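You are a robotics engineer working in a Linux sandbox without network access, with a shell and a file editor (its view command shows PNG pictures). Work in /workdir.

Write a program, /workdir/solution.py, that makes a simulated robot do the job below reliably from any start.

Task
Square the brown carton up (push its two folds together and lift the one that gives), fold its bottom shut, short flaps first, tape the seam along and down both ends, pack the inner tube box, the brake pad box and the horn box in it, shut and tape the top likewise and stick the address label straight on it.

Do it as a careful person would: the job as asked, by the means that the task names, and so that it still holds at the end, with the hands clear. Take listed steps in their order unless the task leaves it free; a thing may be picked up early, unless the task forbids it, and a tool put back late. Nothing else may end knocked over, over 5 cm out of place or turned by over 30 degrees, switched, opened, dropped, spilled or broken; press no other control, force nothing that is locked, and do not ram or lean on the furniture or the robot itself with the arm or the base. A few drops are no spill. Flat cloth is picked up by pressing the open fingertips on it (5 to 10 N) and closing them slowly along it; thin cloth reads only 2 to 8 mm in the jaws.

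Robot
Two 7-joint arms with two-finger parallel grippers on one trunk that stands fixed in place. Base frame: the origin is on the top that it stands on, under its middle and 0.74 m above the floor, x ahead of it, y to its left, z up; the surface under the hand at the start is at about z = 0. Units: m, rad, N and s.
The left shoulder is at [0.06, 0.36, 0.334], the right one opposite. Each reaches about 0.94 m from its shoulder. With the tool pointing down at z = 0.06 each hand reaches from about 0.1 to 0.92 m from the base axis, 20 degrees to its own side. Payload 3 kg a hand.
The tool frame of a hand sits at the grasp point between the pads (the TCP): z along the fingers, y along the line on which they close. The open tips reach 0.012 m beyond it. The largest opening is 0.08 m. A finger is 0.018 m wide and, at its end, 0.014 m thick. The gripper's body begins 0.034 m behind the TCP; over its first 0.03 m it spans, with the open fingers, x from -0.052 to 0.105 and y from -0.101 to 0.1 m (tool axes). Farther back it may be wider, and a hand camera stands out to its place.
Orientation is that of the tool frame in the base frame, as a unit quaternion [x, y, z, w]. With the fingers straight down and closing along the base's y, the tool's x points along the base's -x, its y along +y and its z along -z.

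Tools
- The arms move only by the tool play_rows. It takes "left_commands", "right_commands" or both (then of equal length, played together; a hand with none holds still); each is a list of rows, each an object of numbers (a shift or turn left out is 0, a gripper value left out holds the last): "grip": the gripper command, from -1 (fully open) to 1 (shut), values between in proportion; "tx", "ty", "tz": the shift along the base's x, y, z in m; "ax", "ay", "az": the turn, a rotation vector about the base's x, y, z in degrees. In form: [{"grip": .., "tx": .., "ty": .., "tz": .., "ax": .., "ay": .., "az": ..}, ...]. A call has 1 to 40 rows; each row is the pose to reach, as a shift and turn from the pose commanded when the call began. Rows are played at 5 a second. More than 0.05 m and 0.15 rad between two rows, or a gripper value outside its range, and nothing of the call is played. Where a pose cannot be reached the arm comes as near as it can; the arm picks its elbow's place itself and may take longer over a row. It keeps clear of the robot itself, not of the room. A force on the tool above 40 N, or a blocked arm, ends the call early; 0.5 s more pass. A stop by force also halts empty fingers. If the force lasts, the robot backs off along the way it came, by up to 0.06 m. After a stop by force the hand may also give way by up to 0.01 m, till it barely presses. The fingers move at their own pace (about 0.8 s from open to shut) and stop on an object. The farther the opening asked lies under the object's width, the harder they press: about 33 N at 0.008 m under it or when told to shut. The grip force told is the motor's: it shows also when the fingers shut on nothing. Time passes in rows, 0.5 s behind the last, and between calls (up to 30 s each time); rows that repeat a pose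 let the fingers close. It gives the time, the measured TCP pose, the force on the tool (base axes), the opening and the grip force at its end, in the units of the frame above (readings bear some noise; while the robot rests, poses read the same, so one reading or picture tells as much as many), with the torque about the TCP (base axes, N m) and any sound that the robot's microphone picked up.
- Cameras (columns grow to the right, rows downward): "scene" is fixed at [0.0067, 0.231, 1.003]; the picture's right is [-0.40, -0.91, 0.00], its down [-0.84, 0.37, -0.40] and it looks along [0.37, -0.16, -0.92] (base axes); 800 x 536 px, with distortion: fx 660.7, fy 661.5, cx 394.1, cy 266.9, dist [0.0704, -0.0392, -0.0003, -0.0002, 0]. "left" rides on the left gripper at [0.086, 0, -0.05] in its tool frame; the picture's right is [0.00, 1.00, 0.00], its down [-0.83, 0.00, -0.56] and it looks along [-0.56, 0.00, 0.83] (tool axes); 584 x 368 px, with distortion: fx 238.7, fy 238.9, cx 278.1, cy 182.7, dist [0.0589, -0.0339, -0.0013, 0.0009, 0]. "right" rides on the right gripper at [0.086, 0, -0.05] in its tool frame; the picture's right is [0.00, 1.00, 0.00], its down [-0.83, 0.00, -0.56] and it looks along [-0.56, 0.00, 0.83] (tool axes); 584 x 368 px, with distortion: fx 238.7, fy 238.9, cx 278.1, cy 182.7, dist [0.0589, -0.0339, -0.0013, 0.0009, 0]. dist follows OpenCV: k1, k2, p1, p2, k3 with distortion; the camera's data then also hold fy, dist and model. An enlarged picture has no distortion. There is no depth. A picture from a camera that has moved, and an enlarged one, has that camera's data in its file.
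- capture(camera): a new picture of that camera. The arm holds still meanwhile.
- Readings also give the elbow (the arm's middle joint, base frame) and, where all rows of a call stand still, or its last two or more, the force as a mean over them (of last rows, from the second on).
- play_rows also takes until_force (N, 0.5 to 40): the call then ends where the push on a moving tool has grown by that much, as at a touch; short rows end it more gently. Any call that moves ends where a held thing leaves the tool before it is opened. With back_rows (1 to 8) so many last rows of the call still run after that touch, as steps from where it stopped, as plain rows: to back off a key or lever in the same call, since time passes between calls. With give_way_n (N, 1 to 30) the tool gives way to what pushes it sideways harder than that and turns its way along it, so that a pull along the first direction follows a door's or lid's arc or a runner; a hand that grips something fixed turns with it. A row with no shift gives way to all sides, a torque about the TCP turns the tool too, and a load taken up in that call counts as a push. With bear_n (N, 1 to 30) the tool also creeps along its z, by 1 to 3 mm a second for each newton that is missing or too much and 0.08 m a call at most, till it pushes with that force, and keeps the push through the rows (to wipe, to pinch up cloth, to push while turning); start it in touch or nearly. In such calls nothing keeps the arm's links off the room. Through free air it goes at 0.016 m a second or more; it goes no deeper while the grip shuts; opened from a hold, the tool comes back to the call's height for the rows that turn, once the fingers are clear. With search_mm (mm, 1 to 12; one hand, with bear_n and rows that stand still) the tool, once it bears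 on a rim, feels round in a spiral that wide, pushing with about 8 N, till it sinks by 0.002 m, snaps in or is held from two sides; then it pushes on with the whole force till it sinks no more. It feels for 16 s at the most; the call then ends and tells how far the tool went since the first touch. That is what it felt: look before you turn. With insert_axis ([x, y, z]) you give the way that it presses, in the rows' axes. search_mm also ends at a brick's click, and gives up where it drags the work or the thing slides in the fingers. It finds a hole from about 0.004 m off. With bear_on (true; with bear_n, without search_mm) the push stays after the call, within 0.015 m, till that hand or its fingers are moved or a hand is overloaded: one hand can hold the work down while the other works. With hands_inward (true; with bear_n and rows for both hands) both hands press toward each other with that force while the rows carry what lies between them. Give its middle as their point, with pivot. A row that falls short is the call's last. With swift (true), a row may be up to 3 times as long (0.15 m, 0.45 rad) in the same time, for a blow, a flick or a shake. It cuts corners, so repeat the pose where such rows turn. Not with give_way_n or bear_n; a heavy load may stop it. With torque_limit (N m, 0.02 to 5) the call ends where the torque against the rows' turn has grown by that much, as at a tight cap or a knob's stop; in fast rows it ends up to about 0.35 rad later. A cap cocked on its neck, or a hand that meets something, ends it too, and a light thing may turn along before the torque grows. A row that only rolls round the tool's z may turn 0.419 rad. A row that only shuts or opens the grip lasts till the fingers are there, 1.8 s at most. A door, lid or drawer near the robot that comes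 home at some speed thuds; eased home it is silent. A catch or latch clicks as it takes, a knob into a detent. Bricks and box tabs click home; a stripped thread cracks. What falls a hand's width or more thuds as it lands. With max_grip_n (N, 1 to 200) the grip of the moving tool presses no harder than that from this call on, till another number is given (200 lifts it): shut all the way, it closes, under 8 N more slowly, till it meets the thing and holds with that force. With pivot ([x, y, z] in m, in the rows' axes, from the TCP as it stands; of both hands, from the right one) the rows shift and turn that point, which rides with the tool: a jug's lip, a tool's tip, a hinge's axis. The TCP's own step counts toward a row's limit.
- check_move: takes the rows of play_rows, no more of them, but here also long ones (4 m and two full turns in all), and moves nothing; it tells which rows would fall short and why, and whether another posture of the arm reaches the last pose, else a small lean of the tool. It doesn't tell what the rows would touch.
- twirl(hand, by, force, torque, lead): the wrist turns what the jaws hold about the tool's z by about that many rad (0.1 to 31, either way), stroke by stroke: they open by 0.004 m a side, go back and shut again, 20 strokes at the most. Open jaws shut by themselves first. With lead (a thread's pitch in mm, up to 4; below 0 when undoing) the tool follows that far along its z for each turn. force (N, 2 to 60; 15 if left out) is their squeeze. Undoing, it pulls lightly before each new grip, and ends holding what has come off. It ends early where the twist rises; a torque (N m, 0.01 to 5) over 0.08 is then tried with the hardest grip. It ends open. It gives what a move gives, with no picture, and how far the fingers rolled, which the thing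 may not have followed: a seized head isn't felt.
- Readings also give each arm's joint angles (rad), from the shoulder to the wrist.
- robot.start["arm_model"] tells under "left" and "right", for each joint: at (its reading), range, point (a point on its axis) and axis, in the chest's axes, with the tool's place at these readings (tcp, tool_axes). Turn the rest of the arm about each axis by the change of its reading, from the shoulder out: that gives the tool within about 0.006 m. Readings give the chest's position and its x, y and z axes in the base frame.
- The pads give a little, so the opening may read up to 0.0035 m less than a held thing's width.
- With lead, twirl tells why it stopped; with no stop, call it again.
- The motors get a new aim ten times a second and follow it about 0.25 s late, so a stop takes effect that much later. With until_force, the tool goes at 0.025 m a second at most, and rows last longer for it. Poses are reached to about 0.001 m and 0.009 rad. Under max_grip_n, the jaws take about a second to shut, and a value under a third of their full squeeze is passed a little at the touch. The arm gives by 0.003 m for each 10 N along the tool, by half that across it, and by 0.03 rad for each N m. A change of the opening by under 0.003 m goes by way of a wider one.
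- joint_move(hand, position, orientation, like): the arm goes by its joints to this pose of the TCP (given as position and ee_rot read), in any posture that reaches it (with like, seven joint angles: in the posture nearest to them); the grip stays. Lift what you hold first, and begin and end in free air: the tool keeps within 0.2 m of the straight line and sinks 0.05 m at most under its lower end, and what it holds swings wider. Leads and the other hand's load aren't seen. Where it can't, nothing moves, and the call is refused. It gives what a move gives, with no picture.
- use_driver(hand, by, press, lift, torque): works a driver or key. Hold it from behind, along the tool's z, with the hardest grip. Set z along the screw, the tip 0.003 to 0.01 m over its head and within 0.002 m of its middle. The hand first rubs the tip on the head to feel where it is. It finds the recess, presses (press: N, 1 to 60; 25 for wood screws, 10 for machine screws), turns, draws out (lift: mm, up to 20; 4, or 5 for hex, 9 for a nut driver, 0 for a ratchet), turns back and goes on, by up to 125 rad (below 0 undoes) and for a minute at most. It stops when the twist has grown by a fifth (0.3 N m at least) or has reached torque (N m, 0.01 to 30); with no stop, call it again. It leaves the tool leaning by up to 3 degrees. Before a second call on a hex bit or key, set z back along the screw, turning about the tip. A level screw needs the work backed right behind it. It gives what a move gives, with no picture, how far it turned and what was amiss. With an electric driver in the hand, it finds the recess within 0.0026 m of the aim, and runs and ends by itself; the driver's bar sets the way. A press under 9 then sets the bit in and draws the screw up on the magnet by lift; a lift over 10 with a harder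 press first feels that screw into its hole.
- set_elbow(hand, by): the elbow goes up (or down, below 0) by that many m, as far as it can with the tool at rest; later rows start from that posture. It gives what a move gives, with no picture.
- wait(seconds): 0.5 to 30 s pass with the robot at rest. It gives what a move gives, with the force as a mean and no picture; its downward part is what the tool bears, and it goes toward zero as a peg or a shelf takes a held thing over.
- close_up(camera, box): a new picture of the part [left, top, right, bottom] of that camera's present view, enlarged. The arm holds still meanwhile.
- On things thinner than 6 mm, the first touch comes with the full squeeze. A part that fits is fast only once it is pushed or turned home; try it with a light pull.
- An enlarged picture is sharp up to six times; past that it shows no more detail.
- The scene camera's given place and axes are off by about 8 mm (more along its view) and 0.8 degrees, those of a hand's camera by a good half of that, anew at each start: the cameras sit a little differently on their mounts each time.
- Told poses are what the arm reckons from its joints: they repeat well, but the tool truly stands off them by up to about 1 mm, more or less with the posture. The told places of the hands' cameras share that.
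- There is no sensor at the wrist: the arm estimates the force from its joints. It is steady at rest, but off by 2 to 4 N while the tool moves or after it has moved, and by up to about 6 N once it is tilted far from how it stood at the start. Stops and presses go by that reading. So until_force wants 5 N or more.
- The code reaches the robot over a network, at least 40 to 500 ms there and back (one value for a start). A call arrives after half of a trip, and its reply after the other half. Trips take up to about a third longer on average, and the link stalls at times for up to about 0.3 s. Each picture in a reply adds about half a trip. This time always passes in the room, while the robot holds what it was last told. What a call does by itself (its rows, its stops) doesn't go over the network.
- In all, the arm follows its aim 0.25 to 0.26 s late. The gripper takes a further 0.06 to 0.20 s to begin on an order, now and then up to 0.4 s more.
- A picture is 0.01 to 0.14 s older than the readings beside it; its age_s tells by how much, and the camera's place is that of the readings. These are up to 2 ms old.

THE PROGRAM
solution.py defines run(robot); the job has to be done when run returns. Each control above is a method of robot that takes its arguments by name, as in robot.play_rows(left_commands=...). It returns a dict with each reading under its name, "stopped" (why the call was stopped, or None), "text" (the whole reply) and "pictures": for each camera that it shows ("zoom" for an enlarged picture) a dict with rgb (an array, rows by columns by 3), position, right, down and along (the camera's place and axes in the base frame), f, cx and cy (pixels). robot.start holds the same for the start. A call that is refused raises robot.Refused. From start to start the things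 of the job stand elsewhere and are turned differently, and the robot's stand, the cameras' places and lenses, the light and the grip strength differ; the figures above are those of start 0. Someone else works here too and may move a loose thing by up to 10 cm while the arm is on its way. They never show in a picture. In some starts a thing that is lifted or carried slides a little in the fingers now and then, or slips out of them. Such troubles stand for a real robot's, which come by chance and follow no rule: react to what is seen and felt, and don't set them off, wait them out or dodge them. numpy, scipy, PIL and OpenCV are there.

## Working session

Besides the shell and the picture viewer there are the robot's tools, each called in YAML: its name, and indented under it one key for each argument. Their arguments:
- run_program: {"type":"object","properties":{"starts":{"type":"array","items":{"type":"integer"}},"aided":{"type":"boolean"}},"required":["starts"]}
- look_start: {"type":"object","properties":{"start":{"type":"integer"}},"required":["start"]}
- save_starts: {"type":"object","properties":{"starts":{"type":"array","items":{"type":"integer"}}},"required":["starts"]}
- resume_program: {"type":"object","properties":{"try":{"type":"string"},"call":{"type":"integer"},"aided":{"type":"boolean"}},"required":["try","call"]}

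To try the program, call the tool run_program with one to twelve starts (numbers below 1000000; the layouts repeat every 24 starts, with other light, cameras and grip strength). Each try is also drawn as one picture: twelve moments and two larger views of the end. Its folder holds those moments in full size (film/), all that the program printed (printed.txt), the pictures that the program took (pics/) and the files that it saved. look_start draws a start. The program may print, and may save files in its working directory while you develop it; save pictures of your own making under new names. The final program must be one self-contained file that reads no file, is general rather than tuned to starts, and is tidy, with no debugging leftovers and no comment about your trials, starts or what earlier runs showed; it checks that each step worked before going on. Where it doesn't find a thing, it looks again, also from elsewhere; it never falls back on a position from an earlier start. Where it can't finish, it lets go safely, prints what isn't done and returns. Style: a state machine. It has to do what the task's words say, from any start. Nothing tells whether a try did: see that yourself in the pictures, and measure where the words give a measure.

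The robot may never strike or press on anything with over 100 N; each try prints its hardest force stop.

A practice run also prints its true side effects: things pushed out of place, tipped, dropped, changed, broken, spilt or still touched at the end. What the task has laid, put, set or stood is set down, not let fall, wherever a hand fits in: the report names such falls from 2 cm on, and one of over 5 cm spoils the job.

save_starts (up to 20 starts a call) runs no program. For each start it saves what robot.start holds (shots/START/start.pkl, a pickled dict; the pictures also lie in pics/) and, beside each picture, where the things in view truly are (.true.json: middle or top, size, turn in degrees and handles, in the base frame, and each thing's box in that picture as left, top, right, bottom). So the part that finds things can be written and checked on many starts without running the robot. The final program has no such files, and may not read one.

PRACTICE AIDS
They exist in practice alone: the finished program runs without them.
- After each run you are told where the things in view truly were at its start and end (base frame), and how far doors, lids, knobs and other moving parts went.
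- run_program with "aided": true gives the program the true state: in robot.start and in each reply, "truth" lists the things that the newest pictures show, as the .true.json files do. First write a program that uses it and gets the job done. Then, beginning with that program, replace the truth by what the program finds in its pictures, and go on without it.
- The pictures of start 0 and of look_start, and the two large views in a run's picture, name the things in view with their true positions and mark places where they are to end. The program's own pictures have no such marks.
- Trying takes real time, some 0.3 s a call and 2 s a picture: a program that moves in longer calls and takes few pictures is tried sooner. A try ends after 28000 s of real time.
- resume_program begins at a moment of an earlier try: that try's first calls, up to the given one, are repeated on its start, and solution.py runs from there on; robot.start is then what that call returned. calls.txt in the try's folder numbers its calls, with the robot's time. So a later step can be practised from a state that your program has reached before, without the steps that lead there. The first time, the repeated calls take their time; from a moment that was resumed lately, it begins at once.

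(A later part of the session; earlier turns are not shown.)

```bash
cd /workdir && cat dev/nav.py dev/mech.py
```

```text
class Trouble(Exception):
    """A step did not work."""


def other(hand):
    return HANDS[hand == "left"]


def nearest(postures, chains):
    return np.linalg.norm(postures[:, None] - np.array([chain[-1] for chain in chains]), axis=-1).argmin(1)


class Mover(Arms):
    """Arms that know the room: they choose postures and swing between them without touching anything."""

    def __init__(self, robot):
        super().__init__(robot)
        self.blocks = {}
        self.load = {h: [] for h in HANDS}
        self.random = np.random.default_rng(0)

    def others(self, hand):
        h = other(hand)
        return balls(h, self.joints(h), self.load[h] + FINGER_BALLS)[:2]

    def free_room(self, hand, q, others):
        """The room that postures leave in free air, fingers and load included."""
        load = self.load[hand] + FINGER_BALLS
        c, r, _ = balls(hand, q, load)
        room = clearances(hand, q, self.blocks, others, load, free=True)
        room["joints"], room["self"] = room["joints"] + 0.02, room["self"] + 0.012
        return np.minimum(least(room), (c[..., 5:, 2] - r[5:]).min(-1))

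    def fit(self, hand, path, others, until):
        """Some unlike ways (steps, n, 7) for an arm to follow a tool path, and the room that each leaves."""
        q = postures(hand, path[0], 0.06)
        q = q[least(clearances(hand, q, self.blocks, others, self.load[hand])) > -0.02] if len(q) else q
        if not len(q):
            return None, np.full(1, -1.0)
        track = follow(hand, q, path)
        room = clearances(hand, track, self.blocks, others, self.load[hand])
        if others is not None:
            room["other arm"][until:] = 1
        room = least(room).min(0)
        keep = []
        for i in np.argsort(-room):
            if len(keep) < 12 and all(np.abs(q[i] - q[k]).max() > 0.12 for k in keep):
                keep.append(i)
        return track[:, keep], room[keep]

    def choose(self, options, touching=(), enough=0.04, tries=12, shared=None):
        """The best of several plans, each a tool path for one hand or both; earlier plans win a tie.

        Gives the room that it leaves, the plan and the postures along it. With shared, the resting
        arm stays where it is for only so many waypoints.
        """
        ranked = [(min([3 * min(hand_room(w, self.blocks, touching).values()) for w in dense(plan).values()]
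                       + [1.5 * hands_apart(plan)]), plan) for plan in options]
        ranked.sort(key=lambda entry: -min(entry[0], enough))
        best = (-1.0, None, None)
        for limit, plan in ranked[:tries]:
            if min(limit, enough) <= best[0]:
                break
            tracks, room, cost = {}, np.full((1, 1), limit), 0
            for hand, path in dense(plan).items():
                until = len(dense({hand: plan[hand][:shared]})[hand])
                tracks[hand], margin = self.fit(hand, path, None if len(plan) > 1 else self.others(hand), until)
                shape = (-1, 1) if hand == "left" else (1, -1)
                room = np.minimum(room, margin.reshape(shape))
                if room.max() <= best[0]:
                    break
                cost = cost + np.linalg.norm(tracks[hand][0] - self.joints(hand), axis=1).reshape(shape)
            else:
                if len(plan) > 1:
                    apart = arms_apart(tracks["left"][:, :, None], tracks["right"][:, None], self.load)
                    room = np.minimum(room, apart.min(0))
                pick = np.unravel_index((np.minimum(room, enough) + 0.1 * room - 0.002 * cost).argmax(), room.shape)
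                if room[pick] > best[0]:
                    best = (min(room[pick], enough), plan, {h: t[:, pick[HANDS.index(h)]] for h, t in tracks.items()})
        return best

    def line_room(self, hand, a, b):
        """The least room on straight joint paths from a to b (both (..., 7))."""
        t = np.linspace(0, 1, 25).reshape((-1,) + (1,) * max(np.ndim(a), np.ndim(b)))
        q = a + (b - a) * t
        tcp = links(q)[-1][0]
        stray = np.linalg.norm(tcp - tcp[0] - (tcp[-1] - tcp[0]) * t, axis=-1).max(0) > 0.19
        sinks = tcp[..., 2].min(0) < np.minimum(tcp[0, ..., 2], tcp[-1, ..., 2]) - 0.045
        return np.where(stray | sinks, -1.0, self.free_room(hand, q, self.others(hand)).min(0))

    def route(self, hand, goal):
        """Postures to swing through, the goal last: two trees of straight legs grow till they meet."""
        start = self.joints(hand)
        need = min(0.025, self.free_room(hand, np.array([start, goal]), self.others(hand)).min() - 0.004)
        if self.line_room(hand, start, goal) >= need:
            return [goal]
        trees = [[[start]], [[goal]]]
        for i in range(60):
            grown, facing = trees[i % 2], trees[1 - i % 2]
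            need = min(need, 0.03 - i / 3000)
            aims = start + (goal - start) * self.random.uniform(0, 1, (40, 1))
            aims = np.clip(aims + self.random.normal(0, 0.5 + i / 60, (40, 7)), JOINT_LO + 0.1, JOINT_HI - 0.1)
            stems = [grown[k] for k in nearest(aims, grown)]
            roots = np.array([chain[-1] for chain in stems])
            tips = roots + (aims - roots) * self.random.uniform(0.1, 0.7, (40, 1))
            good = (self.line_room(hand, roots, tips) >= need) & (self.free_room(hand, tips, self.others(hand)) > need + 0.005)
            new = [stems[k] + [tips[k]] for k in np.flatnonzero(good)]
            if not new:
                continue
            grown += new
            mates = [facing[k] for k in nearest(tips[good], facing)]
            met = self.line_room(hand, tips[good], np.array([chain[-1] for chain in mates])) >= need
            found = [self.shorten(hand, (new[k] + mates[k][::-1])[::-1 if i % 2 else 1], need)
                     for k in np.flatnonzero(met)[:5]]
            if found:
                return min(found, key=lambda c: np.linalg.norm(np.diff(c, axis=0), axis=1).sum() + len(c))[1:]
        raise Trouble("no free way for the %s arm" % hand)

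    def shorten(self, hand, chain, need):
        out, i = [chain[0]], 0
        while i < len(chain) - 1:
            free = self.line_room(hand, chain[i], np.array(chain[i + 1:])) >= need
            i += 1 + max(np.flatnonzero(free), default=0)
            out.append(chain[i])
        return out

    def travel(self, hand, pose, goal):
        """Swing through free air to a pose, in the posture goal."""
        for _ in range(3):
            try:
                chain = self.route(hand, goal)
                for q in chain:
                    if self.swing(hand, pose if q is chain[-1] else forward(hand, q), q):
                        raise Trouble("the %s arm met something" % hand)
                return
            except self.robot.Refused as refusal:
                print("REFUSED", hand, self.joints(hand), q, forward(hand, self.joints(hand)).p, forward(hand, q).p, refusal)
                self.sync(hand)
                self.move(**{hand: self.aim[hand].moved(0.03 * Z)})
        raise Trouble("the %s arm cannot get there" % hand)

    def park(self, hand):
        pose = Pose((0.42, SHOULDER[hand][1] * 1.3, 0.36), tool(-Z, -X))
        q = postures(hand, pose)
        self.travel(hand, pose, q[np.abs(q[:, [2, 4]]).sum(1).argmin()])

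    def enter(self, plan, tracks):
        """Bring the hands to the start of a plan, the one first that has more room there."""
        room = {h: self.free_room(h, tracks[h][0], self.others(h)) for h in plan}
        order = sorted(plan, key=room.get, reverse=True)
        if len(plan) > 1 and room[order[0]] < 0.03:
            self.park(order[1])
        for hand in order:
            self.travel(hand, plan[hand][0], tracks[hand][0])

    def approach(self, options, touching=(), need=0.0, **limits):
        """Go to the start of the best plan, in postures that can follow it; gives that plan."""
        room, plan, tracks = self.choose(options, touching, **limits)
        if plan: why(self, room, options.index(plan), plan, tracks, touching)
        if room < need:
            raise Trouble("it is out of reach")
        self.enter(plan, tracks)
        return plan


# The carton: half its outer length, height and width, its flaps' length, and how far out and up they are hinged.
HALF = vec(0.119, 0.053, 0.084)
FLAP = 0.0815
HINGE = {"short": (0.117, 0.047), "long": (0.082, 0.051)}


def leaning(tip, out, tilt, camera=1, grip=SHUT):
    """Fingers that lean by tilt toward out, their inner edge at tip; the camera is on the outer side or (-1) the inner."""
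    R = tool(-Z * math.cos(tilt) - out * math.sin(tilt), camera * (out * math.cos(tilt) - Z * math.sin(tilt)))
    return Pose(tip - R @ vec(-0.009 * camera, 0, 0.012), R, grip)


class Carton:
    """The squared carton: its middle and its axes (along, toward its top, across)."""

    def __init__(self, p, R, shut=False):
        self.p, self.R, self.shut = np.array(p, float), np.array(R, float), shut

    def body(self):
        below = HALF[1] if self.shut else 0.0510 + FLAP
        above = 0.0510 + FLAP
        return Block(self.p + self.R[:, 1] * (above - below) / 2, self.R, (2 * HALF[0], above + below, 2 * HALF[2]))

    def standing(self, xy, R, lift=0.0):
        """The carton turned to R, with its lowest corner this high over the table."""
        moved = Carton((*xy, 0), R, self.shut)
        block = moved.body()
        moved.p[2] = lift + np.abs(R[2]) @ block.size / 2 - block.p[2]
        return moved

    def at(self, local):
        return self.p + self.R @ local

    def rolled(self, way, angle):
        """The carton tipped by angle degrees toward way, over its lowest edge on that side."""
        block = self.body()
        edge = block.p * (1, 1, 0) + way * (np.abs(way @ block.R) @ block.size / 2)
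        R = turn(np.cross(Z, way), rad(angle))
        return Carton(edge + R @ (self.p - edge), R @ self.R, self.shut)

    def between(self, goal, count, lift):
        """Stages from here to goal, both included, with the lowest corner this high over the table."""
        spin = rotvec(goal.R @ self.R.T)
        return [self.standing((self.p + (goal.p - self.p) * t)[:2], Rot.from_rotvec(spin * t).as_matrix() @ self.R, lift)
                for t in np.linspace(0, 1, count)]


class Packer(Mover):
    def carry_plan(self, start, goal, lean, tilt, reach):
        """Paths of both hands that clamp the end walls and give the carton a quarter turn.

        The hands turn only a part of the way; it rolls through the rest on the table, between the fingertips.
        """
        point = (start.R[2] + goal.R[2]) * (0, *reach)
        back = -goal.R @ start.R[2]
        landing = [goal.rolled(back, angle) for angle in (25, 17, 8, 0)]
        air = start.between(landing[0], 5, 0.015)
        up = start.R.T @ turn(np.cross(Z, start.R @ goal.R[2]), rad(lean)) @ Z
        plan = {}
        for hand in HANDS:
            out = X * np.sign(start.R[1, 0] * SHOULDER[hand][1])
            R = tool(-out * math.cos(rad(tilt)) - up * math.sin(rad(tilt)), -up)
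            poses = []
            for stage, turned in zip([start] + air + landing, [start] + air + landing[:1] * 4):
                axes = turned.R @ R
                poses.append(Pose(stage.at(point + (HALF[0] - 0.003) * out) - axes @ vec(-0.009, 0, 0.012), axes, SHUT))
            first, last = poses[0].moved(start.R @ out * 0.02, SHUT), poses[-1].moved(goal.R @ out * 0.015, SHUT)
            plan[hand] = [first.moved(0.06 * Z, SHUT), first] + poses + [last, last.moved(0.06 * Z, SHUT)]
        return plan

    def carry(self, goals, leans):
        start = self.carton
        options = [(goal, self.carry_plan(start, goal, lean, tilt, (h, 0.05)))
                   for goal in goals for lean in leans for tilt in (70, 80) for h in (0.025, 0.015)]
        for hand in HANDS:
            self.grip(hand, SHUT)
        del self.blocks["carton"]
        plans = [plan for _, plan in options]
        room, plan, tracks = self.choose(plans, tries=20, enough=0.024)
        why(self, room, plans.index(plan), plan, tracks)
        self.blocks["carton"] = start.body()
        self.enter(plan, tracks)
        part = lambda a, b: {h: w[a:b] for h, w in plan.items()}
        self.move(**part(1, 2), hold=2); cstate(self, 'near')
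        self.move(**part(2, 3), step=0.006, hold=3); cstate(self, 'clamp')
        self.move(**part(3, 4), step=0.01, hold=2); cstate(self, 'lift')
        self.move(**part(4, -6), step=0.02, spin=0.08, hold=2); cstate(self, 'turned'); snap(self)
        self.move(**part(-6, -5), step=0.006, hold=2); cstate(self, 'down')
        self.move(**part(-5, -2), step=0.008, hold=2); cstate(self, 'rolled')
        self.move(**part(-2, -1), step=0.006); cstate(self, 'off')
        self.move(**part(-1, None))
        self.carton = options[plans.index(plan)][0]
        self.blocks["carton"] = self.carton.body()

    def tip_plan(self, hand, goal, lean, along, camera):
        """The path of a hand that takes the upper long flap between its fingers and tips the carton upright."""
        start = self.carton
        up = np.round(start.R[2])
        point = vec(along, HINGE["long"][1] + FLAP - 0.018, 0) + HINGE["long"][0] * up
        R = tool(-Y, camera * X)
        slack = 90 - lean
        rolling = [start.rolled(-start.R[:, 1], slack * t) for t in np.linspace(0, 1, 5)]
        axes = rolling[-1].R @ R
        first = Pose(start.at(point), axes, gap(0.06))
        poses = [first.moved(0.04 * start.R[:, 1] + 0.05 * Z, gap(0.06)), first.moved(0.04 * start.R[:, 1], gap(0.06)), first]
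        poses += [Pose(stage.at(point), axes, gap(0.01 + 0.036 * math.sin(rad(slack * (1 - k / 4)))))
                  for k, stage in enumerate(rolling)]
        poses += [Pose(stage.at(point), stage.R @ R, SHUT) for stage in rolling[-1].between(goal, 5, 0.0)]
        return {hand: poses + [poses[-1].moved(0, gap(0.03)), poses[-1].moved(0.07 * Z, gap(0.03))]}
```

```bash
cd /workdir && cat dev/flaps.py dev/pack.py dev/e9.py dev/x8.py dev/dbg.py
```

```text
def touch(point, n, R):
    """Shut fingers with axes R that touch a face with normal n, the middle of their tip over point."""
    return Pose(point + n * (np.abs(n @ R) @ (0.009, 0.014, 0)) - 0.012 * R[:, 2], R, SHUT)


def lean(out, tilt, x):
    return tool(-Z * math.cos(rad(tilt)) - out * math.sin(rad(tilt)), x)


def on_flap(hinge, out, angle, r, R, face=1):
    """Fingers on a flap's outer face (or -1, its inner one), the flap folded in by angle degrees."""
    c, s = math.cos(rad(angle)), math.sin(rad(angle))
    n, along = face * (out * c + Z * s), Z * c - out * s
    if n @ R[:, 2] > 0:
        side = unit(n - R[:, 2] * (n @ R[:, 2]))
        return touch(hinge + FLAP * along + (FLAP - r) * R[:, 2] + 0.002 * side, side, R)
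    return touch(hinge + r * along + 0.002 * n, n, R)


class Folder(Packer):
    HOLDS = [(25, 30, 0.055)]

    def hinge(self, kind, out):
        return self.carton.p + out * HINGE[kind][0] + Z * HINGE[kind][1]

    def axes(self):
        u = self.carton.R[:, 0] * -np.sign(self.carton.R[1, 0])
        return u, np.cross(Z, u)

    def work(self, options, **limits):
        """Go to the start of the best plan for work on the carton itself."""
        whole = self.blocks["carton"]
        self.blocks["carton"] = Block(self.carton.p - 0.02 * Z, self.carton.R, 2 * HALF)
        room, plan, tracks = self.choose(options, ("carton",), **limits)
        if plan: why(self, room, options.index(plan), plan, tracks, ("carton",))
        self.blocks["carton"] = whole
        if room < -0.01:
            raise Trouble("it is out of reach")
        self.enter(plan, tracks)
        return plan

    def flap_hands(self, kind):
        """Ways to set both hands at a pair of flaps: for each hand, the side and the tool's axes."""
        u, v = self.axes()
        ways = []
        if kind == "short":
            for (out, ahead), cam in itertools.product(((10, 20), (15, 10), (0, 25), (15, 0)), (1, -1)):
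                ways.append({hand: (side, lean(unit(out * side + ahead * v), math.hypot(out, ahead), cam * side))
                             for hand, side in zip(HANDS, (-u, u))})
        else:
            for (near, far), cam, hand in itertools.product(((12, 25), (5, 30), (20, 20), (12, 12)), (-1, 1), HANDS):
                ways.append({hand: (-v, lean(-v, near, -cam * v)), other(hand): (v, lean(v, far, v))})
        return [{hand: way[hand] for hand in HANDS} for way in ways]

    def spread(self, kind, till):
        options = []
        for way in self.flap_hands(kind):
            plan = {}
            for hand, (out, R) in way.items():
                arc = [on_flap(self.hinge(kind, out), out, a, 0.06, R, -1) for a in (8, 0, -20, -40, -60, -80, -95, -till)]
                plan[hand] = [arc[0].moved(0.06 * Z)] + arc + [arc[-3], arc[-4], arc[-5].moved(0.05 * Z)]
            options.append(plan)
        return self.work(options, enough=0.024)

    def fold_short(self):
        u, v = self.axes()
        options = []
        for cam, tilt in itertools.product((1, -1), (15, 8, 22)):
            plan = {}
            for hand, out in (("left", -u), ("right", u)):
                h, R = self.hinge("short", out), lean(out, tilt, cam * out)
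                arc = [on_flap(h, out, a, r, R) for a, r in
                       ((-20, .06), (0, .058), (20, .054), (40, .05), (60, .045), (75, .04), (90, .037), (105, .035), (120, .035), (132, .035))]
                plan[hand] = [arc[0].moved(0.07 * Z)] + arc + [arc[-4], arc[-4].moved(0.13 * Z)]
            options.append(plan)
        return self.work(options)

    def fold_long(self):
        u, v = self.axes()
        top = self.carton.p + HALF[1] * Z
        angles = (-75, -45, -25, 0, 20, 40, 60, 75, 90)
        options = []
        for (tilt, heading, s), far_tilt, far_heading, far_s in itertools.product(self.HOLDS, (35, 45), (0, 25, -25), (-0.02, 0.03)):
            press = Pose(top - 0.055 * v - 0.006 * Z, tool(-Z, -v), OPEN)
            back = turn(Z, -rad(far_heading)) @ v
            far = [on_flap(self.hinge("long", v) + far_s * u, v, a, np.interp(a, (0, 60), (0.066, 0.052)),
                           lean(back, np.interp(a, (-20, 70), (5, far_tilt)), back)) for a in angles]
            far[0] = far[0].moved(0.01 * v + 0.01 * Z, SHUT)
            back = turn(Z, rad(heading)) @ -v
            near = [on_flap(self.hinge("long", -v) + s * u, -v, min(a, 87), np.interp(a, (0, 60), (0.066, 0.056)),
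                            lean(back, np.interp(a, (-20, 70), (0, tilt)), back)) for a in angles]
            near[0] = near[0].moved(-0.01 * v + 0.01 * Z, SHUT)
            hold = near[-1].moved(0.033 * v, OPEN)
            left = ([press.moved(0.08 * Z)] + [press] * 6 + [press.moved(0.01 * Z)] * 2 + [press.moved(0.02 * Z)] * 2
                    + [press.moved(0.11 * Z), near[0].moved(0.08 * Z, SHUT)] + near + [near[-1].moved(0, OPEN), hold])
            right = [far[0].moved(0.08 * Z)] * 2 + far[:-1] + [far[-1].moved(-0.006 * Z)]
            right += right[-1:] * (len(left) - len(right)) + [far[-1].moved(0.08 * Z + 0.04 * v)]
            options.append({"left": left + left[-1:], "right": right})
        return self.work(options)


# Each box: its size, and how it goes in: along and across the seam, its roll, the hand's pitch, the height of its middle.
BOXES = {"inner tube box": ((0.105, 0.052, 0.05), (-0.06, 0.007, -25, 18, 0.047)),
         "brake pad box": ((0.07, 0.046, 0.03), (0.005, 0.005, 2, 15, 0.032)),
         "horn box": ((0.075, 0.055, 0.045), (0.058, -0.009, 17, 6, 0.045))}


class Filler(Folder):
    def pick_options(self, name):
        box, pitch = self.blocks[name], BOXES[name][1][3]
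        options = []
        for hand, sign in itertools.product(HANDS, (1, -1)):
            x = box.R[:, 0] * sign
            grasp = Pose(box.p + Z * (box.size[2] / 2 - 0.003), lean(-x, pitch, x), OPEN)
            options.append({hand: [grasp.moved(0.08 * Z, OPEN), grasp, grasp.moved(0.13 * Z, OPEN)]})
        return options

    def drop_options(self, name, hand):
        size, (along, across, roll, pitch, height) = BOXES[name]
        u, v = self.axes()
        options = []
        for x in (v, -v):
            roll_R = turn(np.cross(u, Z), rad(roll))
            middle = self.carton.p * (1, 1, 0) + along * u + across * x + height * Z
            pose = Pose(middle + roll_R @ Z * (size[2] / 2 - 0.003), roll_R @ lean(-x, pitch, x))
            options.append({hand: [pose.moved(0.17 * Z), pose.moved(0.05 * Z), pose]})
        return options
def setup(robot,n):
    a=Packer(robot)
    a.blocks.update({'leaflet':Block(vec(0.634+0.03,-0.075,0.102),turn(Z,rad(-89))@turn(X,rad(58.7)),[0.43,0.31,0.1]),
     'tube':Block([0.284,0.276,0.025],turn(Z,rad(4)),[.105,.052,.05]),'brake':Block([0.227,0.378,0.015],turn(Z,rad(-121)),[.07,.046,.03]),
     'horn':Block([0.392,0.42,0.023],turn(Z,rad(-157)),[.075,.055,.045]),'feeder':Block([0.525,0.244,0.038],turn(Z,rad(-87)),[.12,.118,.075]),
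     'gun':Block([0.328,-0.4,0.029],turn(Z,rad(28)),[.307,.125,.058])})
    return a
def sense(a,shut=False):
    p,R,al,T=true_carton(a)
    a.carton=Carton(p+R@vec(0.08*math.cos(al),0,0.082),R,shut); cstate(a,'sense',[])
def steps(a,plan,tag,lo=1,hi=None,step=0.008,shots=()):
    for i in range(lo,hi or len(plan['left'])):
        a.move(**{h:w[i] for h,w in plan.items() if w[i] is not w[i-1]},step=step if max(np.linalg.norm(w[i].p-w[i-1].p) for w in plan.values())<.09 else .02,hold=2); cstate(a,'%s%d'%(tag,i))
        if a.reply['stopped']: raise Trouble('stop')
        if i in shots: snap(a)
def begin(robot,cls,shut=False):
    a=cls(robot); a.blocks=setup(robot,12).blocks; sense(a,shut); a.blocks['carton']=a.carton.body(); return a

def tstate(a,tag,hands=HANDS):
    cstate(a,tag,hands)
    for t in a.reply.get('truth',[]):
        if 'tape' in t['name'] and 'gun' not in t['name']: print('   ',t)
    for k,v in a.reply.items():
        if 'sound' in k or 'heard' in k: print('   ',k,v)
GRIP=grip_in_gun(-0.187,rad(-12),-1); GRIP.p[2]=0.002
def fetch(a):
    t=truth(a.reply)['red tape gun']
    G=turn(Z,rad(t['yaw'])); o=vec(*t['centre'])+G@vec(0.1415,-0.0505,0); P=on(G,o,GRIP)
    a.grip('right',OPEN)
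    w=a.approach([{'right':[P.moved(-0.06*P.R[:,2]),P,P.moved(0.1*Z+0.05*X)]}],touching=['gun'],need=-0.01)['right']
    a.move(right=P); a.grip('right',SHUT); gtruth(a,'shut',GRIP)
    a.move(right=P.moved(0.03*Z),step=0.01); a.move(right=w[2],step=0.02,hold=3); gtruth(a,'lift',GRIP)
    del a.blocks['gun']; a.load['right']=gun_load(GRIP)
def gun_at(a,s,z,f,lat=0):
    u,v=a.axes(); return on(gun_axes(u,rad(f)),a.carton.p+u*s+v*lat+Z*(HALF[1]+z),GRIP)
def btruth(a,tag):
    print(tag,[(n[:4],t['centre'],t['yaw'],t.get('tilt')) for n,t in truth(a.reply).items() if n.endswith('box')])
def main(robot):
    a=begin(robot,Filler,True); b=a.blocks
    for n,k in zip(BOXES,('tube','brake','horn')): b[n]=b.pop(k)
    R=np.round(a.carton.R); a.carton.R=Rot.from_rotvec(rotvec(a.carton.R@R.T)*Z).as_matrix()@R; a.carton.p[2]=.053
    P=Pose(a.carton.p+vec(-.082,0,.115),tool(-Z,Y),gap(.03)); d=vec(0.005,-.085,0)
    a.move(right=[P.moved(.06*Z,gap(.03)),P],step=.015) if a.aim['right'].R[1,0]>0 else (P:=Pose(P.p,tool(-Z,-Y),gap(.03)),a.move(right=[P.moved(.06*Z,gap(.03)),P],step=.015))
    a.grip('right',SHUT); a.move(right=P.moved(d),step=.01); a.grip('right',gap(.03)); a.move(right=P.moved(d+.07*Z)); a.carton.p+=d; b['carton']=a.carton.body(); cstate(a,'slid')
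    for h in HANDS: a.grip(h,SHUT)
    for kind,till in (('long',106),('short',120)):
        w=a.spread(kind,till); a.move(**{h:p[1] for h,p in w.items()},step=.02)
        a.move(**{h:p[2:9] for h,p in w.items()},step=.008,hold=2); cstate(a,kind)
        a.move(**{h:p[9:] for h,p in w.items()},step=.012,hold=2); cstate(a,'after')
        b['carton']=Block(a.carton.p+.05*Z,turn(Z,rad(-90)),(.24,.31,.2) if kind=='long' else (.38,.31,.11))
    snap(a); a.park('right')
    for name in BOXES:
        opts=[o for o in a.pick_options(name) if 'left' in o]
        w=a.approach(opts,touching=[name],need=-.01)['left']; a.grip('left',OPEN)
        a.move(left=w[1],step=.02,hold=1); a.grip('left',SHUT); a.move(left=w[2].moved(0),step=.025); print(name,a.width('left'),a.force('left'))
        del b[name]; a.load['left']=[(x,0,.022,.036) for x in (-.025,.025)]
        whole=b.pop('carton'); opts=a.drop_options(name,'left'); room,plan,tracks=a.choose(opts); why(a,room,opts.index(plan),plan,tracks); b['carton']=whole
        a.enter(plan,tracks); w=plan['left']
        a.move(left=w[1],step=.025); a.move(left=w[2],step=.01,hold=2); cstate(a,'in',['left']); btruth(a,'')
        a.grip('left',gap(a.width('left')+.01)); a.move(left=w[1],step=.01); a.move(left=w[0]); a.load['left']=[]
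        r=snap(a,cam='left'); a.reply['truth']=r['truth']; cstate(a,'out',[]); btruth(a,'')

np.set_printoptions(precision=3, suppress=True, linewidth=200)
def show(a, tag='', hands=HANDS, st=None):
    r=a.reply
    s='[%s] t=%.1f'%(tag,r['clock'])
    for h in hands:
        s+=' | %s p=%s err=%s f=%s w=%.4f'%(h[0],np.array(r[h+'_position']),np.round((np.array(r[h+'_position'])-a.aim[h].p)*1000,1),r[h+'_wrist_force'],r[h+'_width'])
    if r['stopped']: s+=' STOP:'+str(r['stopped'])
    print(s)
def truth(r):
    return {t['name']:t for t in r.get('truth',[])}
def ctruth(r,tag=''):
    T=truth(r); s=tag
    for n,t in T.items():
        if n=='brown carton': s+=' C%s yaw%s tilt%s sz%s'%(t['centre'],t['yaw'],t['tilt'],t['size'])
        elif n.startswith('brown carton') and 'now' in t: s+=' '+''.join(w[0] if w!='bottom' else 'B' for w in n.split()[2:])+'=%d'%t['now']
    print(s)
def snap(a,tag='',cam='scene'):
    r=a.robot.capture(camera=cam); ctruth(r,tag); return r
def gun_axes(u,phi):
    h=u*math.cos(phi)+Z*math.sin(phi); gz=np.cross(Z,u); gx=-h
    return np.column_stack([gx,np.cross(gz,gx),gz])
def grip_in_gun(x=-0.19,beta=0,flip=1):
    z=vec(math.sin(beta),0,-math.cos(beta)); return Pose([x,0.0335,0],tool(z,flip*X))
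def on(G,o,g): return Pose(o+G@g.p,G@g.R)
def gtruth(a,tag,g,hand='right'):
    t=truth(a.reply).get('red tape gun'); P=a.pose(hand); G=P.R@g.R.T; o=P.p-G@g.p
    s='%s t=%.0f F=%s M=%s w=%.4f gf=%.0f'%(tag,a.reply['clock'],a.reply[hand+'_wrist_force'],a.reply[hand+'_moment'],a.width(hand),a.reply[hand+'_grip_force'])
    if t: s+=' off(gun mm)=%s'%np.round(G.T@(vec(*t['centre'])-o-G@vec(-0.1415,0.0505,0))*1e3)
    print(s,a.reply['stopped'] or '')
SCENE={}
def zoom_at(a,cam,P,size):
    if cam=='scene':
        if not SCENE: SCENE.update(a.robot.start.get('pictures',{}).get(cam) or a.robot.capture(camera=cam)['pictures'][cam])
        pic=SCENE; H,W=pic['rgb'].shape[:2]
    else:
        h=a.pose(cam); R=h.R@CAM_AXES; pic=dict(position=h.p+h.R@CAM_AT,right=R[:,0],down=R[:,1],along=R[:,2],f=238.7,cx=280,cy=183); W,H=584,368
    d=np.asarray(P)-pic['position']; z=d@pic['along']; u=pic['f']*(d@pic['right'])/z+pic['cx']; v=pic['f']*(d@pic['down'])/z+pic['cy']
    w=pic['f']*size/z/2; h=w*H/W
    if z<0.02 or not (0<u<W and 0<v<H): return a.robot.capture(camera=cam)
    return a.robot.close_up(camera=cam,box=[int(max(0,u-w)),int(max(0,v-h)),int(min(W,u+w)),int(min(H,v+h))])
def blocks_from_truth(a):
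    for n,t in truth(a.reply).items():
        if 'size' not in t or 'centre' not in t or n.startswith('brown') or n.startswith('address'): continue
        R=turn(Z,rad(t['yaw'])); c=vec(*t['centre'])
        if n=='carton leaflet':
            a.blocks['leaflet']=Block(vec(c[0],c[1],0)+R@vec(0,0.03,0.102),R@turn(X,rad(58.7)),[0.43,0.31,0.1])
        else: a.blocks[{'red tape gun':'gun','label feeder':'feeder'}.get(n,n)]=Block(c,R,t['size'])
GUN_BALLS=[(0,0,0,0.03),(-0.04,0.025,0,0.035),(-0.103,0.06,0,0.06)]+[(x,0.0335,0,0.022) for x in (-0.22,-0.25,-0.28)]
def gun_load(g):
    return [tuple(g.R.T@(vec(*b[:3])-g.p))+(b[3],) for b in GUN_BALLS]
def why(a,total,index,plan,tracks,touching=()):
    s='approach #%d %.0f apart %.0f'%(index,1e3*total,1e3*hands_apart(plan))+(' arms %.0f'%(1e3*arms_apart(tracks['left'],tracks['right'],a.load).min()) if len(plan)>1 else '')
    for hand,Q in tracks.items():
        room=clearances(hand,Q,a.blocks,a.others(hand) if len(plan)==1 else None,a.load[hand])
        k=sorted(room,key=lambda n:room[n].min())[:2]; hr=hand_room(dense(plan)[hand],a.blocks,touching); h=min(hr,key=hr.get)
        s+=' |%s '%hand[0]+' '.join('%s %.0f@%d/%d'%(n,1e3*room[n].min(),room[n].argmin(),len(Q)) for n in k)+' %s %.0f'%(h,1e3*hr[h])
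    print(s)
import pickle as _pk, traceback as _tb
class Logged:
    def __init__(s,robot): s._r=robot; s.start=robot.start; s.Refused=robot.Refused; s.log=[('start',{},{k:v for k,v in robot.start.items() if k!='pictures'})]
    def __getattr__(s,n):
        def call(**k):
            r=getattr(s._r,n)(**k); s.log.append((n,k,{q:v for q,v in r.items() if q!='pictures'})); return r
        return call
def run(robot):
    L=Logged(robot)
    try: main(L)
    except Exception as e:
        f=_tb.extract_tb(e.__traceback__); print('CRASH',repr(e),[(x.name,x.lineno) for x in f[1:]])
    finally:
        if not hasattr(robot,'dry_') or robot.dry_ is not True: _pk.dump(L.log,open('log.pkl','wb'))
def views(target,eyes,rolls=(0,-40,40,-80,80,180)):
    out=[]
    for e in eyes:
        d=unit(np.subtract(target,e)); r=np.cross(d,Z) if abs(d[2])<0.99 else -Y
        out+=[[view_pose(e,target,turn(d,rad(k))@r)] for k in rolls]
    return out
def true_carton(a,cams=('scene',)):
    """box-frame fit: returns (front-wall centre, axes[e1,e2,n], alpha, dict)"""
    T={}
    for c in cams: T.update(truth(a.robot.capture(camera=c)))
    return fit_carton(T)
def fit_carton(T):
    T={n[13:]:t for n,t in T.items() if n.startswith('brown carton')}
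    al=[T[n]['now'] if n!='back wall' else 180-T[n]['now'] for n in ('left wall','right wall','back wall') if n in T]
    al=rad(al[0]) if al else rad(90); d=vec(math.cos(al),0,math.sin(al)); o=vec(-d[2],0,d[0])
    W={'front':vec(0,0,0),'left':vec(-.115,0,.002)+.08*d+.002*o,'right':vec(.115,0,.002)+.08*d-.002*o,'back':vec(0,0,.004)+.16*d}
    A,B=[],[]
    for w,p in W.items():
        n='' if w=='front' else w+' wall'
        if n in T: A.append(p); B.append(T[n]['centre'])
        for e,s in (('top',1),('bottom',-1)):
            n='%s %s flap'%(w,e)
            if n in T: A.append(p+Y*s*(.051 if w in ('front','back') else .047)); B.append(T[n]['pivot'])
    A,B=np.array(A),np.array(B)
    if len(A)<3 or np.linalg.matrix_rank(A-A.mean(0),1e-3)<2:
        t=T['']; return vec(*t['centre']),turn(Z,rad(t['yaw'])),al,T
    R=Rot.align_vectors(B-B.mean(0),A-A.mean(0))[0].as_matrix()
    return B.mean(0)-R@A.mean(0),R,al,T
def cstate(a,tag,hands=HANDS):
    T=truth(a.reply); s='%s t=%.0f'%(tag,a.reply['clock'])
    for h in hands: s+=' F%s=%s'%(h[0],np.round(a.force(h)).astype(int))
    try:
        p,R,al,T=fit_carton(T); c=p+R@vec(0.08*math.cos(al),0,0.002+.08*math.sin(al)); k=np.abs(R[2]).argmax(); s+=' c=%s yaw%.1f up%s%d:%.0f al=%.0f '%(np.round(1e3*c).astype(int),math.degrees(math.atan2(R[1,0],R[0,0])),'+-'[int(R[2,k]<0)],k,math.degrees(math.acos(min(1,abs(R[2,k])))),math.degrees(al))
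        s+=' '.join('%s%s=%.0f'%(n[0],n.split()[1][0].upper(),t['now']) for n,t in sorted(T.items()) if 'flap' in n and abs(t['now'])>1.5)
    except Exception as e: s+=' ?'
    print(s.replace('  ',' '),(a.reply['stopped'] or '')[:60])
```

```bash
cd /workdir && for f in e8 x2 x3 x4 x5 x6 x7; do echo "# --- $f"; cat dev/$f.py; done; cat tmp/dry.py tmp/lay.py tmp/camlib.py
```

```text
# --- e8
def tip(edge,out,tilt,x):
    """Shut fingers whose inner bottom edge lies at edge, leaning by tilt toward out."""
    R=tool(-Z*math.cos(tilt)-out*math.sin(tilt),x)
    return Pose(edge-R@vec(-0.009*np.sign(out@x),0,0.012),R,SHUT)
def main(robot):
    a=Mover(robot); blocks_from_truth(a)
    t=truth(a.reply)['brown carton']; c=vec(*t['centre'][:2],0); e1=turn(Z,rad(t['yaw']))@X
    shift=0.14; c=c-0.02*np.cross(Z,e1)
    def poses(deg,d,zl,tl,dz=0):
        al=rad(deg); s=shift*(1-math.cos(min(al,rad(90))))
        L=c+(s-0.115)*e1; K=L+0.23*e1
        off=-0.004*math.sin(al)*(deg>45)+max(0,zl-0.006)/math.tan(al)
        return tip(L+(d+off)*e1+zl*Z,-e1,rad(tl),-e1),tip(K+(0.16*math.cos(al)-d)*e1+(0.003+dz+0.16*math.sin(al))*Z,e1,rad(8),-e1)
    l0,r0=poses(2,-0.01,0.0035,8)
    plan=[(2,.007,.0035,8),(6,.007,.0035,8),(12,.007,.0035,8),(20,.005,.0035,8),(30,.003,.0035,8),(40,.002,.0035,8),(50,.002,.004,12),(60,.002,.008,20),(70,.002,.016,28),(80,.002,.026,36),(90,.002,.036,42),(96,.002,.044,46)]
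    W=[poses(*p) for p in plan]
    over=[poses(d,0,.04,40,dz)[1] for d,dz in ((100,-.001),(110,0),(120,.001),(130,.002),(140,.003))]
    a.grip('left',SHUT); a.grip('right',SHUT)
    a.approach('right',[[r0.moved(0.1*Z),r0]+[w[1] for w in W]+over])
    a.approach('left',[[l0.moved(0.1*Z),l0]+[w[0] for w in W]],need=-0.02)
    a.move(left=[l0.moved(0.02*Z),l0],right=[r0.moved(0.02*Z),r0],step=0.02,hold=2); snap(a)
    for p,(l,r) in zip(plan,W):
        a.move(left=l,right=r,step=0.003 if p[0]<5 else 0.006,hold=2); cstate(a,'al%d'%p[0])
    snap(a)
    a.move(right=over[0],left=a.aim['left'].moved(-0.01*e1+0.003*Z),step=0.004,hold=2); cstate(a,'100')
    a.move(left=a.aim['left'].moved(-0.15*e1+0.15*Z),step=0.03); cstate(a,'left off')
    for r in over[1:]:
        a.move(right=r,step=0.006,hold=2); cstate(a,'over')
    snap(a)
    for d in (130,120,110,100,90,80):
        a.move(right=poses(d,-0.003,.04,40,0.008)[1],step=0.006,hold=2); cstate(a,'back%d'%d)
    a.move(right=a.aim['right'].moved(0.05*e1+0.05*Z),hold=10); cstate(a,'end'); snap(a)
# --- x2
def steps(a,plan,tag,lo=1,hi=None,step=0.008,shots=()):
    for i in range(lo,hi or len(plan['left'])):
        a.move(**{h:w[i] for h,w in plan.items()},step=step if np.linalg.norm(plan['left'][i].p-plan['left'][i-1].p)<.04 else .02,hold=2); cstate(a,'%s%d'%(tag,i))
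        if i in shots: snap(a)
def main(robot):
    a=Folder(robot); a.blocks=setup(robot,12).blocks; sense(a); a.blocks['carton']=a.carton.body()
    a.grip('right',SHUT); a.grip('left',SHUT)
    steps(a,a.spread_long(),'sp')
    a.blocks['carton'].size[2]+=.11
    sense(a)
    steps(a,a.fold_short(),'sh',shots=(8,))
    sense(a)
# --- x3
def main(robot):
    a=begin(robot,Folder); a.blocks['carton'].size[2]+=.12;  a.blocks['carton'].size[1]-=.03; a.blocks['carton'].p[2]-=.015
    a.grip('left',OPEN)
    plan=a.fold_long(); snap(a,cam='left')
    steps(a,plan,'lo',hi=len(plan['left'])-1)
    a.move(left=a.aim['left'].moved(-0.007*Z),step=0.002,hold=2); cstate(a,'press')
    a.move(right=plan['right'][-1],step=0.02); snap(a); cstate(a,'right off')
# --- x4
def main(robot):
    a=begin(robot,Folder); a.blocks['carton']=Block(a.carton.p-0.04*Z,a.carton.R,[.238,.186,.168])
    a.approach([{'right':w} for w in views([.33,-.4,.03],[(.42,-.4,.35),(.45,-.35,.35)])]); snap(a,cam='right')
    if 'red tape gun' not in truth(a.reply): a.reply['truth']=[dict(name='red tape gun',centre=[.328,-.4,.029],yaw=28)]
    fetch(a); L=0.131
    W=[gun_at(a,*w) for w in [(-L-0.03,0.06,95),(-L-0.02,-0.05,95),(-L,-0.05,95),(-L,0.012,95),(-0.08,0.012,90),(0.06,0.012,60),(L,0.012,35),(L,-0.055,30),(L+0.02,-0.055,55)]]
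    a.approach([{'right':W}],need=-0.01,shared=5)
    a.move(right=W[1],step=0.02,hold=2); a.robot.capture(camera='scene'); gtruth(a,'near',GRIP)
    for d in (-0.004,0,0.003,0.006,0.009):
        a.move(right=gun_at(a,-L+d,-0.05,95),step=0.005,hold=4); tstate(a,'d%.3f'%d)
        if a.force('right')[1]>8: break
    print(a.reply['text'][:1500])
    for z in (-0.04,-0.02,0):
        a.move(right=gun_at(a,-L+d,z,95),step=0.005,hold=3); tstate(a,'z%.3f'%z); gtruth(a,'',GRIP)
    snap(a)
    a.move(right=gun_at(a,-L,0.012,95),step=0.004,hold=3); tstate(a,'corner')
    for s in (-0.119,-0.1,-0.08):
        a.move(right=gun_at(a,s,0.009,92),step=0.005,hold=3); tstate(a,'s%.3f'%s); gtruth(a,'',GRIP)
    snap(a); snap(a,cam='left')
# --- x5
def main(robot):
    a=begin(robot,Folder); a.blocks['carton']=Block(a.carton.p-0.04*Z,a.carton.R,[.238,.186,.168]); del a.blocks['gun']
    a.load['right']=gun_load(GRIP); L=0.131; u,v=a.axes()
    a.move(right=gun_at(a,-0.07,0.007,92),step=0.005,hold=3); tstate(a,'press')
    a.move(left=[a.aim['left'].moved(0.03*Z),a.aim['left'].moved(0.06*Z-0.03*v)],step=0.02,hold=2); tstate(a,'left off')
    c=a.carton.p-0.119*u+0.04*Z
    a.approach([{'left':w} for w in views(c,[c+vec(-.06,.16,.06),c+vec(-.1,.14,.1),c+vec(0,.2,.05)])],need=-0.01)
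    snap(a,cam='left')
    for s,f in ((-0.04,88),(0,80),(0.04,68),(0.08,55),(0.11,42)):
        a.move(right=gun_at(a,s,0.007,f),step=0.008,spin=0.04,hold=2); tstate(a,'s%.3f'%s,['right'])
    snap(a,cam='left'); snap(a)
# --- x6
def main(robot):
    a=begin(robot,Folder); a.blocks['carton']=Block(a.carton.p-0.04*Z,a.carton.R,[.238,.186,.168]); del a.blocks['gun']
    a.load['right']=gun_load(GRIP); L=0.131; u,v=a.axes()
    top=a.carton.p+HALF[1]*Z
    opts=[]
    for t,x in itertools.product((0,15),(u,-u)):
        P=touch(top-0.06*u,Z,lean(-u,t,x)); opts.append({'left':[P.moved(0.07*Z),P.moved(-0.004*Z)]})
    a.grip('left',OPEN)
    w=a.work(opts)['left']; a.move(left=[w[1].moved(0.01*Z),w[1].moved(0)],step=0.01,hold=2); tstate(a,'hold')
    def go(s,z,f,tag=''):
        a.move(right=gun_at(a,s,z,f),step=0.005,spin=0.04,hold=2); gtruth(a,'s%.3f z%.3f f%d %s'%(s,z,f,a.reply.get('heard','')),GRIP)
    def look(z): zoom_at(a,'right',top+0.125*u+z*Z,0.16)
    a.robot.capture(camera='right')
    go(.119,.008,38); look(0)
    go(.130,.008,34); go(.137,.002,30); go(.137,-.012,28); look(-.01)
    for s in (.133,.130,.127): go(s,-.012,28)
    look(-.01)
    for z in (-.025,-.04,-.055): go(.127,z,28)
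    look(-.05)
    for f in (36,42,48,54,60):
        go(0.127+max(0,f-48)*0.0004,-0.055,f)
        if f in (48,60): look(-.05)
    for d in (0.01,0.03,0.06): go(0.132+d,-0.055,60)
    look(-.05); tstate(a,'end')
# --- x7
def main(robot):
    a=begin(robot,Folder,True); gun=a.blocks.pop('gun'); a.load['right']=gun_load(GRIP); u,v=a.axes()
    a.move(left=a.aim['left'].moved(0.08*Z),step=0.02); tstate(a,'left off')
    G=turn(Z,rad(28)); o=vec(.328,-.4,.029)+G@vec(0.1415,-0.0505,0); P=on(G,o,GRIP)
    w=a.approach([{'right':[P.moved(0.1*Z+0.05*X),P.moved(0.02*Z),P,P.moved(-0.06*P.R[:,2])]}],need=-0.01)['right']
    a.move(right=w[1],step=0.02); a.move(right=P,step=0.005,hold=2); gtruth(a,'down',GRIP)
    a.grip('right',OPEN); a.move(right=w[3]); a.load['right']=[]; a.blocks['gun']=gun
    c=a.carton.p+0.03*Z
    for h,e in (('right',u),('left',-u)):
        t=c+0.119*e; a.approach([{h:w} for w in views(t,[t+.12*e+vec(x,0,z) for x in (0.05,0.12) for z in (.12,.17)])]); r=snap(a,cam=h); print([ (t['centre'],t['yaw']) for t in r['truth'] if 'gun' in t['name']])
    R=np.array([[0,0,1],[-1,0,0],[0,-1,0.]]); a.carton.R=Rot.from_rotvec(rotvec(a.carton.R@R.T)*Z).as_matrix()@R
    R1=turn(R[:,0],rad(90))@R
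    a.carry([a.carton.standing((x,0),R1) for x in (.29,.31)],(70,80,60)); snap(a)
    a.park('left'); R2=turn(R[:,0],rad(180))@R; goal=a.carton.standing((0.27,0),R2)
    opts=[a.tip_plan(h,goal,45,0,c) for h in HANDS for c in (1,-1)]
    b=a.blocks.pop('carton'); room,plan,tracks=a.choose(opts); why(a,room,opts.index(plan),plan,tracks); a.blocks['carton']=b
    a.enter(plan,tracks); (h,w),=plan.items()
    for i in range(1,len(w)):
        a.move(**{h:w[i]},step=0.012,spin=0.06,hold=2); cstate(a,'tip%d w%.3f'%(i,a.width(h)),[h])
        if i in (3,7,10): snap(a)
    snap(a); print('goal',goal.p)
"""Kinematic dry run of solution.py: python3 tmp/dry.py START"""
import sys,pickle,json,glob,numpy as np
g={'__name__':'sol'}; exec(compile(open('/workdir/solution.py').read(),'solution.py','exec'),g)
Rot=g['Rot']; Pose=g['Pose']
GUNS={}
class Robot:
    class Refused(Exception): pass
    dry_=True
    def __init__(s,n,log=None,call=None):
        s.start=pickle.load(open('/workdir/shots/%d/start.pkl'%n,'rb')); T={}
        for f in glob.glob('/workdir/shots/%d/pics/*.true.json'%n):
            for t in json.load(open(f))['things']: T[t['name']]=t
        s.start['truth']=list(T.values())
        if log:
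            L=pickle.load(open(log+'/log.pkl','rb'))
            for e in L[:call%len(L)+1]: s.start.update(e[2])
        s.q={h:np.array(s.start[h+'_joint angles']) for h in g['HANDS']}; s.t=0; s.w={h:.08 for h in s.q}
        s.cmd={h:g['forward'](h,s.q[h]) for h in s.q}
    def rep(s,**k):
        r=dict(s.start); r.update(stopped=None,text='',clock=s.t)
        for h in s.q:
            P=g['forward'](h,s.q[h]); r[h+'_position']=P.p.tolist(); r[h+'_ee_rot']=Rot.from_matrix(P.R).as_quat().tolist(); r[h+'_joint angles']=s.q[h].tolist(); r[h+'_width']=s.w[h]
        r.update(k); return r
    def play_rows(s,left_commands=None,right_commands=None,swift=False,**o):
        extra={}
        for h,rows in (('left',left_commands),('right',right_commands)):
            if not rows: continue
            assert len(rows)<=40
            c=s.cmd[h]; last=c
            for i,r in enumerate(rows):
                P=Pose(c.p+[r.get(k,0) for k in ('tx','ty','tz')],Rot.from_rotvec(np.radians([r.get(k,0) for k in ('ax','ay','az')])).as_matrix()@c.R)
                k=3 if swift else 1
                if np.linalg.norm(P.p-last.p)>0.05*k or np.linalg.norm(g['rotvec'](P.R@last.R.T))>0.15*k: raise s.Refused('row too long')
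                q=g['follow'](h,s.q[h][None],[P])[0,0]
                if (q>g['JOINT_HI']).any() or (q<g['JOINT_LO']-[0,0,0,0,0,.376,0]).any():
                    extra[h+' hand out of reach']='row %d %s'%(i,np.round(q,2)); last=g['forward'](h,s.q[h]); break
                s.q[h]=q; last=P
                if 'grip' in r: s.w[h]=max(0.022*(r['grip']>0.9),(1-r['grip'])*.04)
            s.cmd[h]=last
        s.t+=0.2*len(left_commands or right_commands)+.5
        return s.rep(**extra)
    def joint_move(s,hand,position,orientation,like=None):
        P=Pose(position,Rot.from_quat(orientation).as_matrix()); Q=g['postures'](hand,P,0.01); like=s.q[hand] if like is None else like
        s.q[hand]=Q[np.linalg.norm(Q-like,axis=1).argmin()]; s.cmd[hand]=P; s.t+=3; return s.rep()
    def __getattr__(s,n): return lambda **k:s.rep()
if __name__=='__main__':
    g['run'](Robot(int(sys.argv[1]),*([sys.argv[2],int(sys.argv[3])] if len(sys.argv)>2 else [])))
import json,glob,numpy as np,cv2
from PIL import Image
def things(n):
    T={}
    for f in glob.glob('/workdir/shots/%d/pics/*.true.json'%n):
        for t in json.load(open(f))['things']: T[t['name']]=t
    return T
if __name__=='__main__':
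  ims=[]
  for n in range(24):
    T=things(n); im=np.full((200,330,3),255,np.uint8)
    P=lambda p:(int(165-p[1]*240),int(180-p[0]*240))
    def rect(c,yaw,sz,col):
        R=np.array([[np.cos(yaw),-np.sin(yaw)],[np.sin(yaw),np.cos(yaw)]])
        cv2.polylines(im,[np.array([P(np.array(c[:2])+R@(np.array(k)*sz[:2]/2)) for k in ((1,1),(1,-1),(-1,-1),(-1,1))])],True,col,1,cv2.LINE_AA)
    for k,t in T.items():
        col={'inner tube box':(0,160,0),'brake pad box':(255,0,0),'horn box':(0,0,255),'label feeder':(0,0,0),'address label':(128,128,128),'red tape gun':(255,0,255)}.get(k)
        y=np.radians(t.get('yaw',0))
        if col: rect(t['centre'],y,np.array(t['size']),col)
        if k=='brown carton': rect(np.array(t['centre'][:2])+.08*np.array([np.cos(y),np.sin(y)]),y,np.array([.39,.26]),(200,130,50))
        if k=='carton leaflet': rect(t['centre'],y,np.array([.43,.18]),(0,180,180))
    rect((.28,0),0,np.array([.168,.238]),(150,150,255))
    for s in (1,-1): cv2.circle(im,P((.06,.36*s)),22,(90,90,90),1)
    cv2.putText(im,str(n),(3,15),0,.5,(0,0,0)); im[:,0]=0; im[0]=0; ims.append(im)
  Image.fromarray(np.vstack([np.hstack(ims[i:i+5]+[np.full_like(ims[0],255)]*(5-len(ims[i:i+5]))) for i in range(0,24,5)])).save('/workdir/tmp/m.png')
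import numpy as np, cv2, json
def load(path):
    d=json.load(open(path[:-4]+'.json')); d={k:(np.array(v) if isinstance(v,list) else v) for k,v in d.items()}
    d['rgb']=cv2.imread(path)[:,:,::-1]; return d
def proj(c,P):
    P=np.asarray(P,float); q=P-c['position']
    x=q@c['right']; y=q@c['down']; z=q@c['along']; x=x/z; y=y/z
    if 'dist' in c:
        k1,k2,p1,p2,k3=c['dist']; r2=x*x+y*y; g=1+k1*r2+k2*r2*r2+k3*r2**3
        x,y=x*g+2*p1*x*y+p2*(r2+2*x*x), y*g+p1*(r2+2*y*y)+2*p2*x*y
    return np.stack([c['f']*x+c['cx'], c.get('fy',c['f'])*y+c['cy']],-1)
def ray(c,uv):
    uv=np.asarray(uv,float)
    x=(uv[...,0]-c['cx'])/c['f']; y=(uv[...,1]-c['cy'])/c.get('fy',c['f'])
    if 'dist' in c:
        k1,k2,p1,p2,k3=c['dist']; x0,y0=x,y
        for _ in range(10):
            r2=x*x+y*y; g=1+k1*r2+k2*r2*r2+k3*r2**3
            x,y=(x0-2*p1*x*y-p2*(r2+2*x*x))/g,(y0-p1*(r2+2*y*y)-2*p2*x*y)/g
    return x[...,None]*c['right']+y[...,None]*c['down']+c['along']
def onz(c,uv,z):
    d=ray(c,uv); t=(z-c['position'][2])/d[...,2]; return c['position']+d*t[...,None]
def rect(c,o,ex,ey,xr,yr,res,grid=0.01):
    xs=np.arange(xr[0],xr[1],res); ys=np.arange(yr[1],yr[0],-res)
    P=np.asarray(o)+xs[None,:,None]*np.asarray(ex)+ys[:,None,None]*np.asarray(ey)
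    uv=proj(c,P).astype(np.float32)
    im=cv2.remap(np.ascontiguousarray(c['rgb'][:,:,::-1]),uv[...,0],uv[...,1],cv2.INTER_CUBIC)
    if grid:
        for x in np.arange(np.ceil(xr[0]/grid),xr[1]/grid):
            for y in np.arange(np.ceil(yr[0]/grid),yr[1]/grid):
                cv2.circle(im,(int(round((x*grid-xr[0])/res)),int(round((yr[1]-y*grid)/res))),2 if x%5==0 and y%5==0 else 0,(0,255,0),-1)
            if x%2==0: cv2.putText(im,'%d'%round(x*grid*1000),(int((x*grid-xr[0])/res)-8,10),0,0.33,(0,255,255))
        for y in np.arange(np.ceil(yr[0]/grid),yr[1]/grid):
            if y%2==0: cv2.putText(im,'%d'%round(y*grid*1000),(0,int((yr[1]-y*grid)/res)+3),0,0.33,(0,255,255))
    return im
def tri(obs):
    A=np.zeros((3,3));b=np.zeros(3)
    for c,uv in obs:
        d=ray(c,uv); d=d/np.linalg.norm(d); M=np.eye(3)-np.outer(d,d); A+=M; b+=M@c['position']
    return np.linalg.solve(A,b)
```

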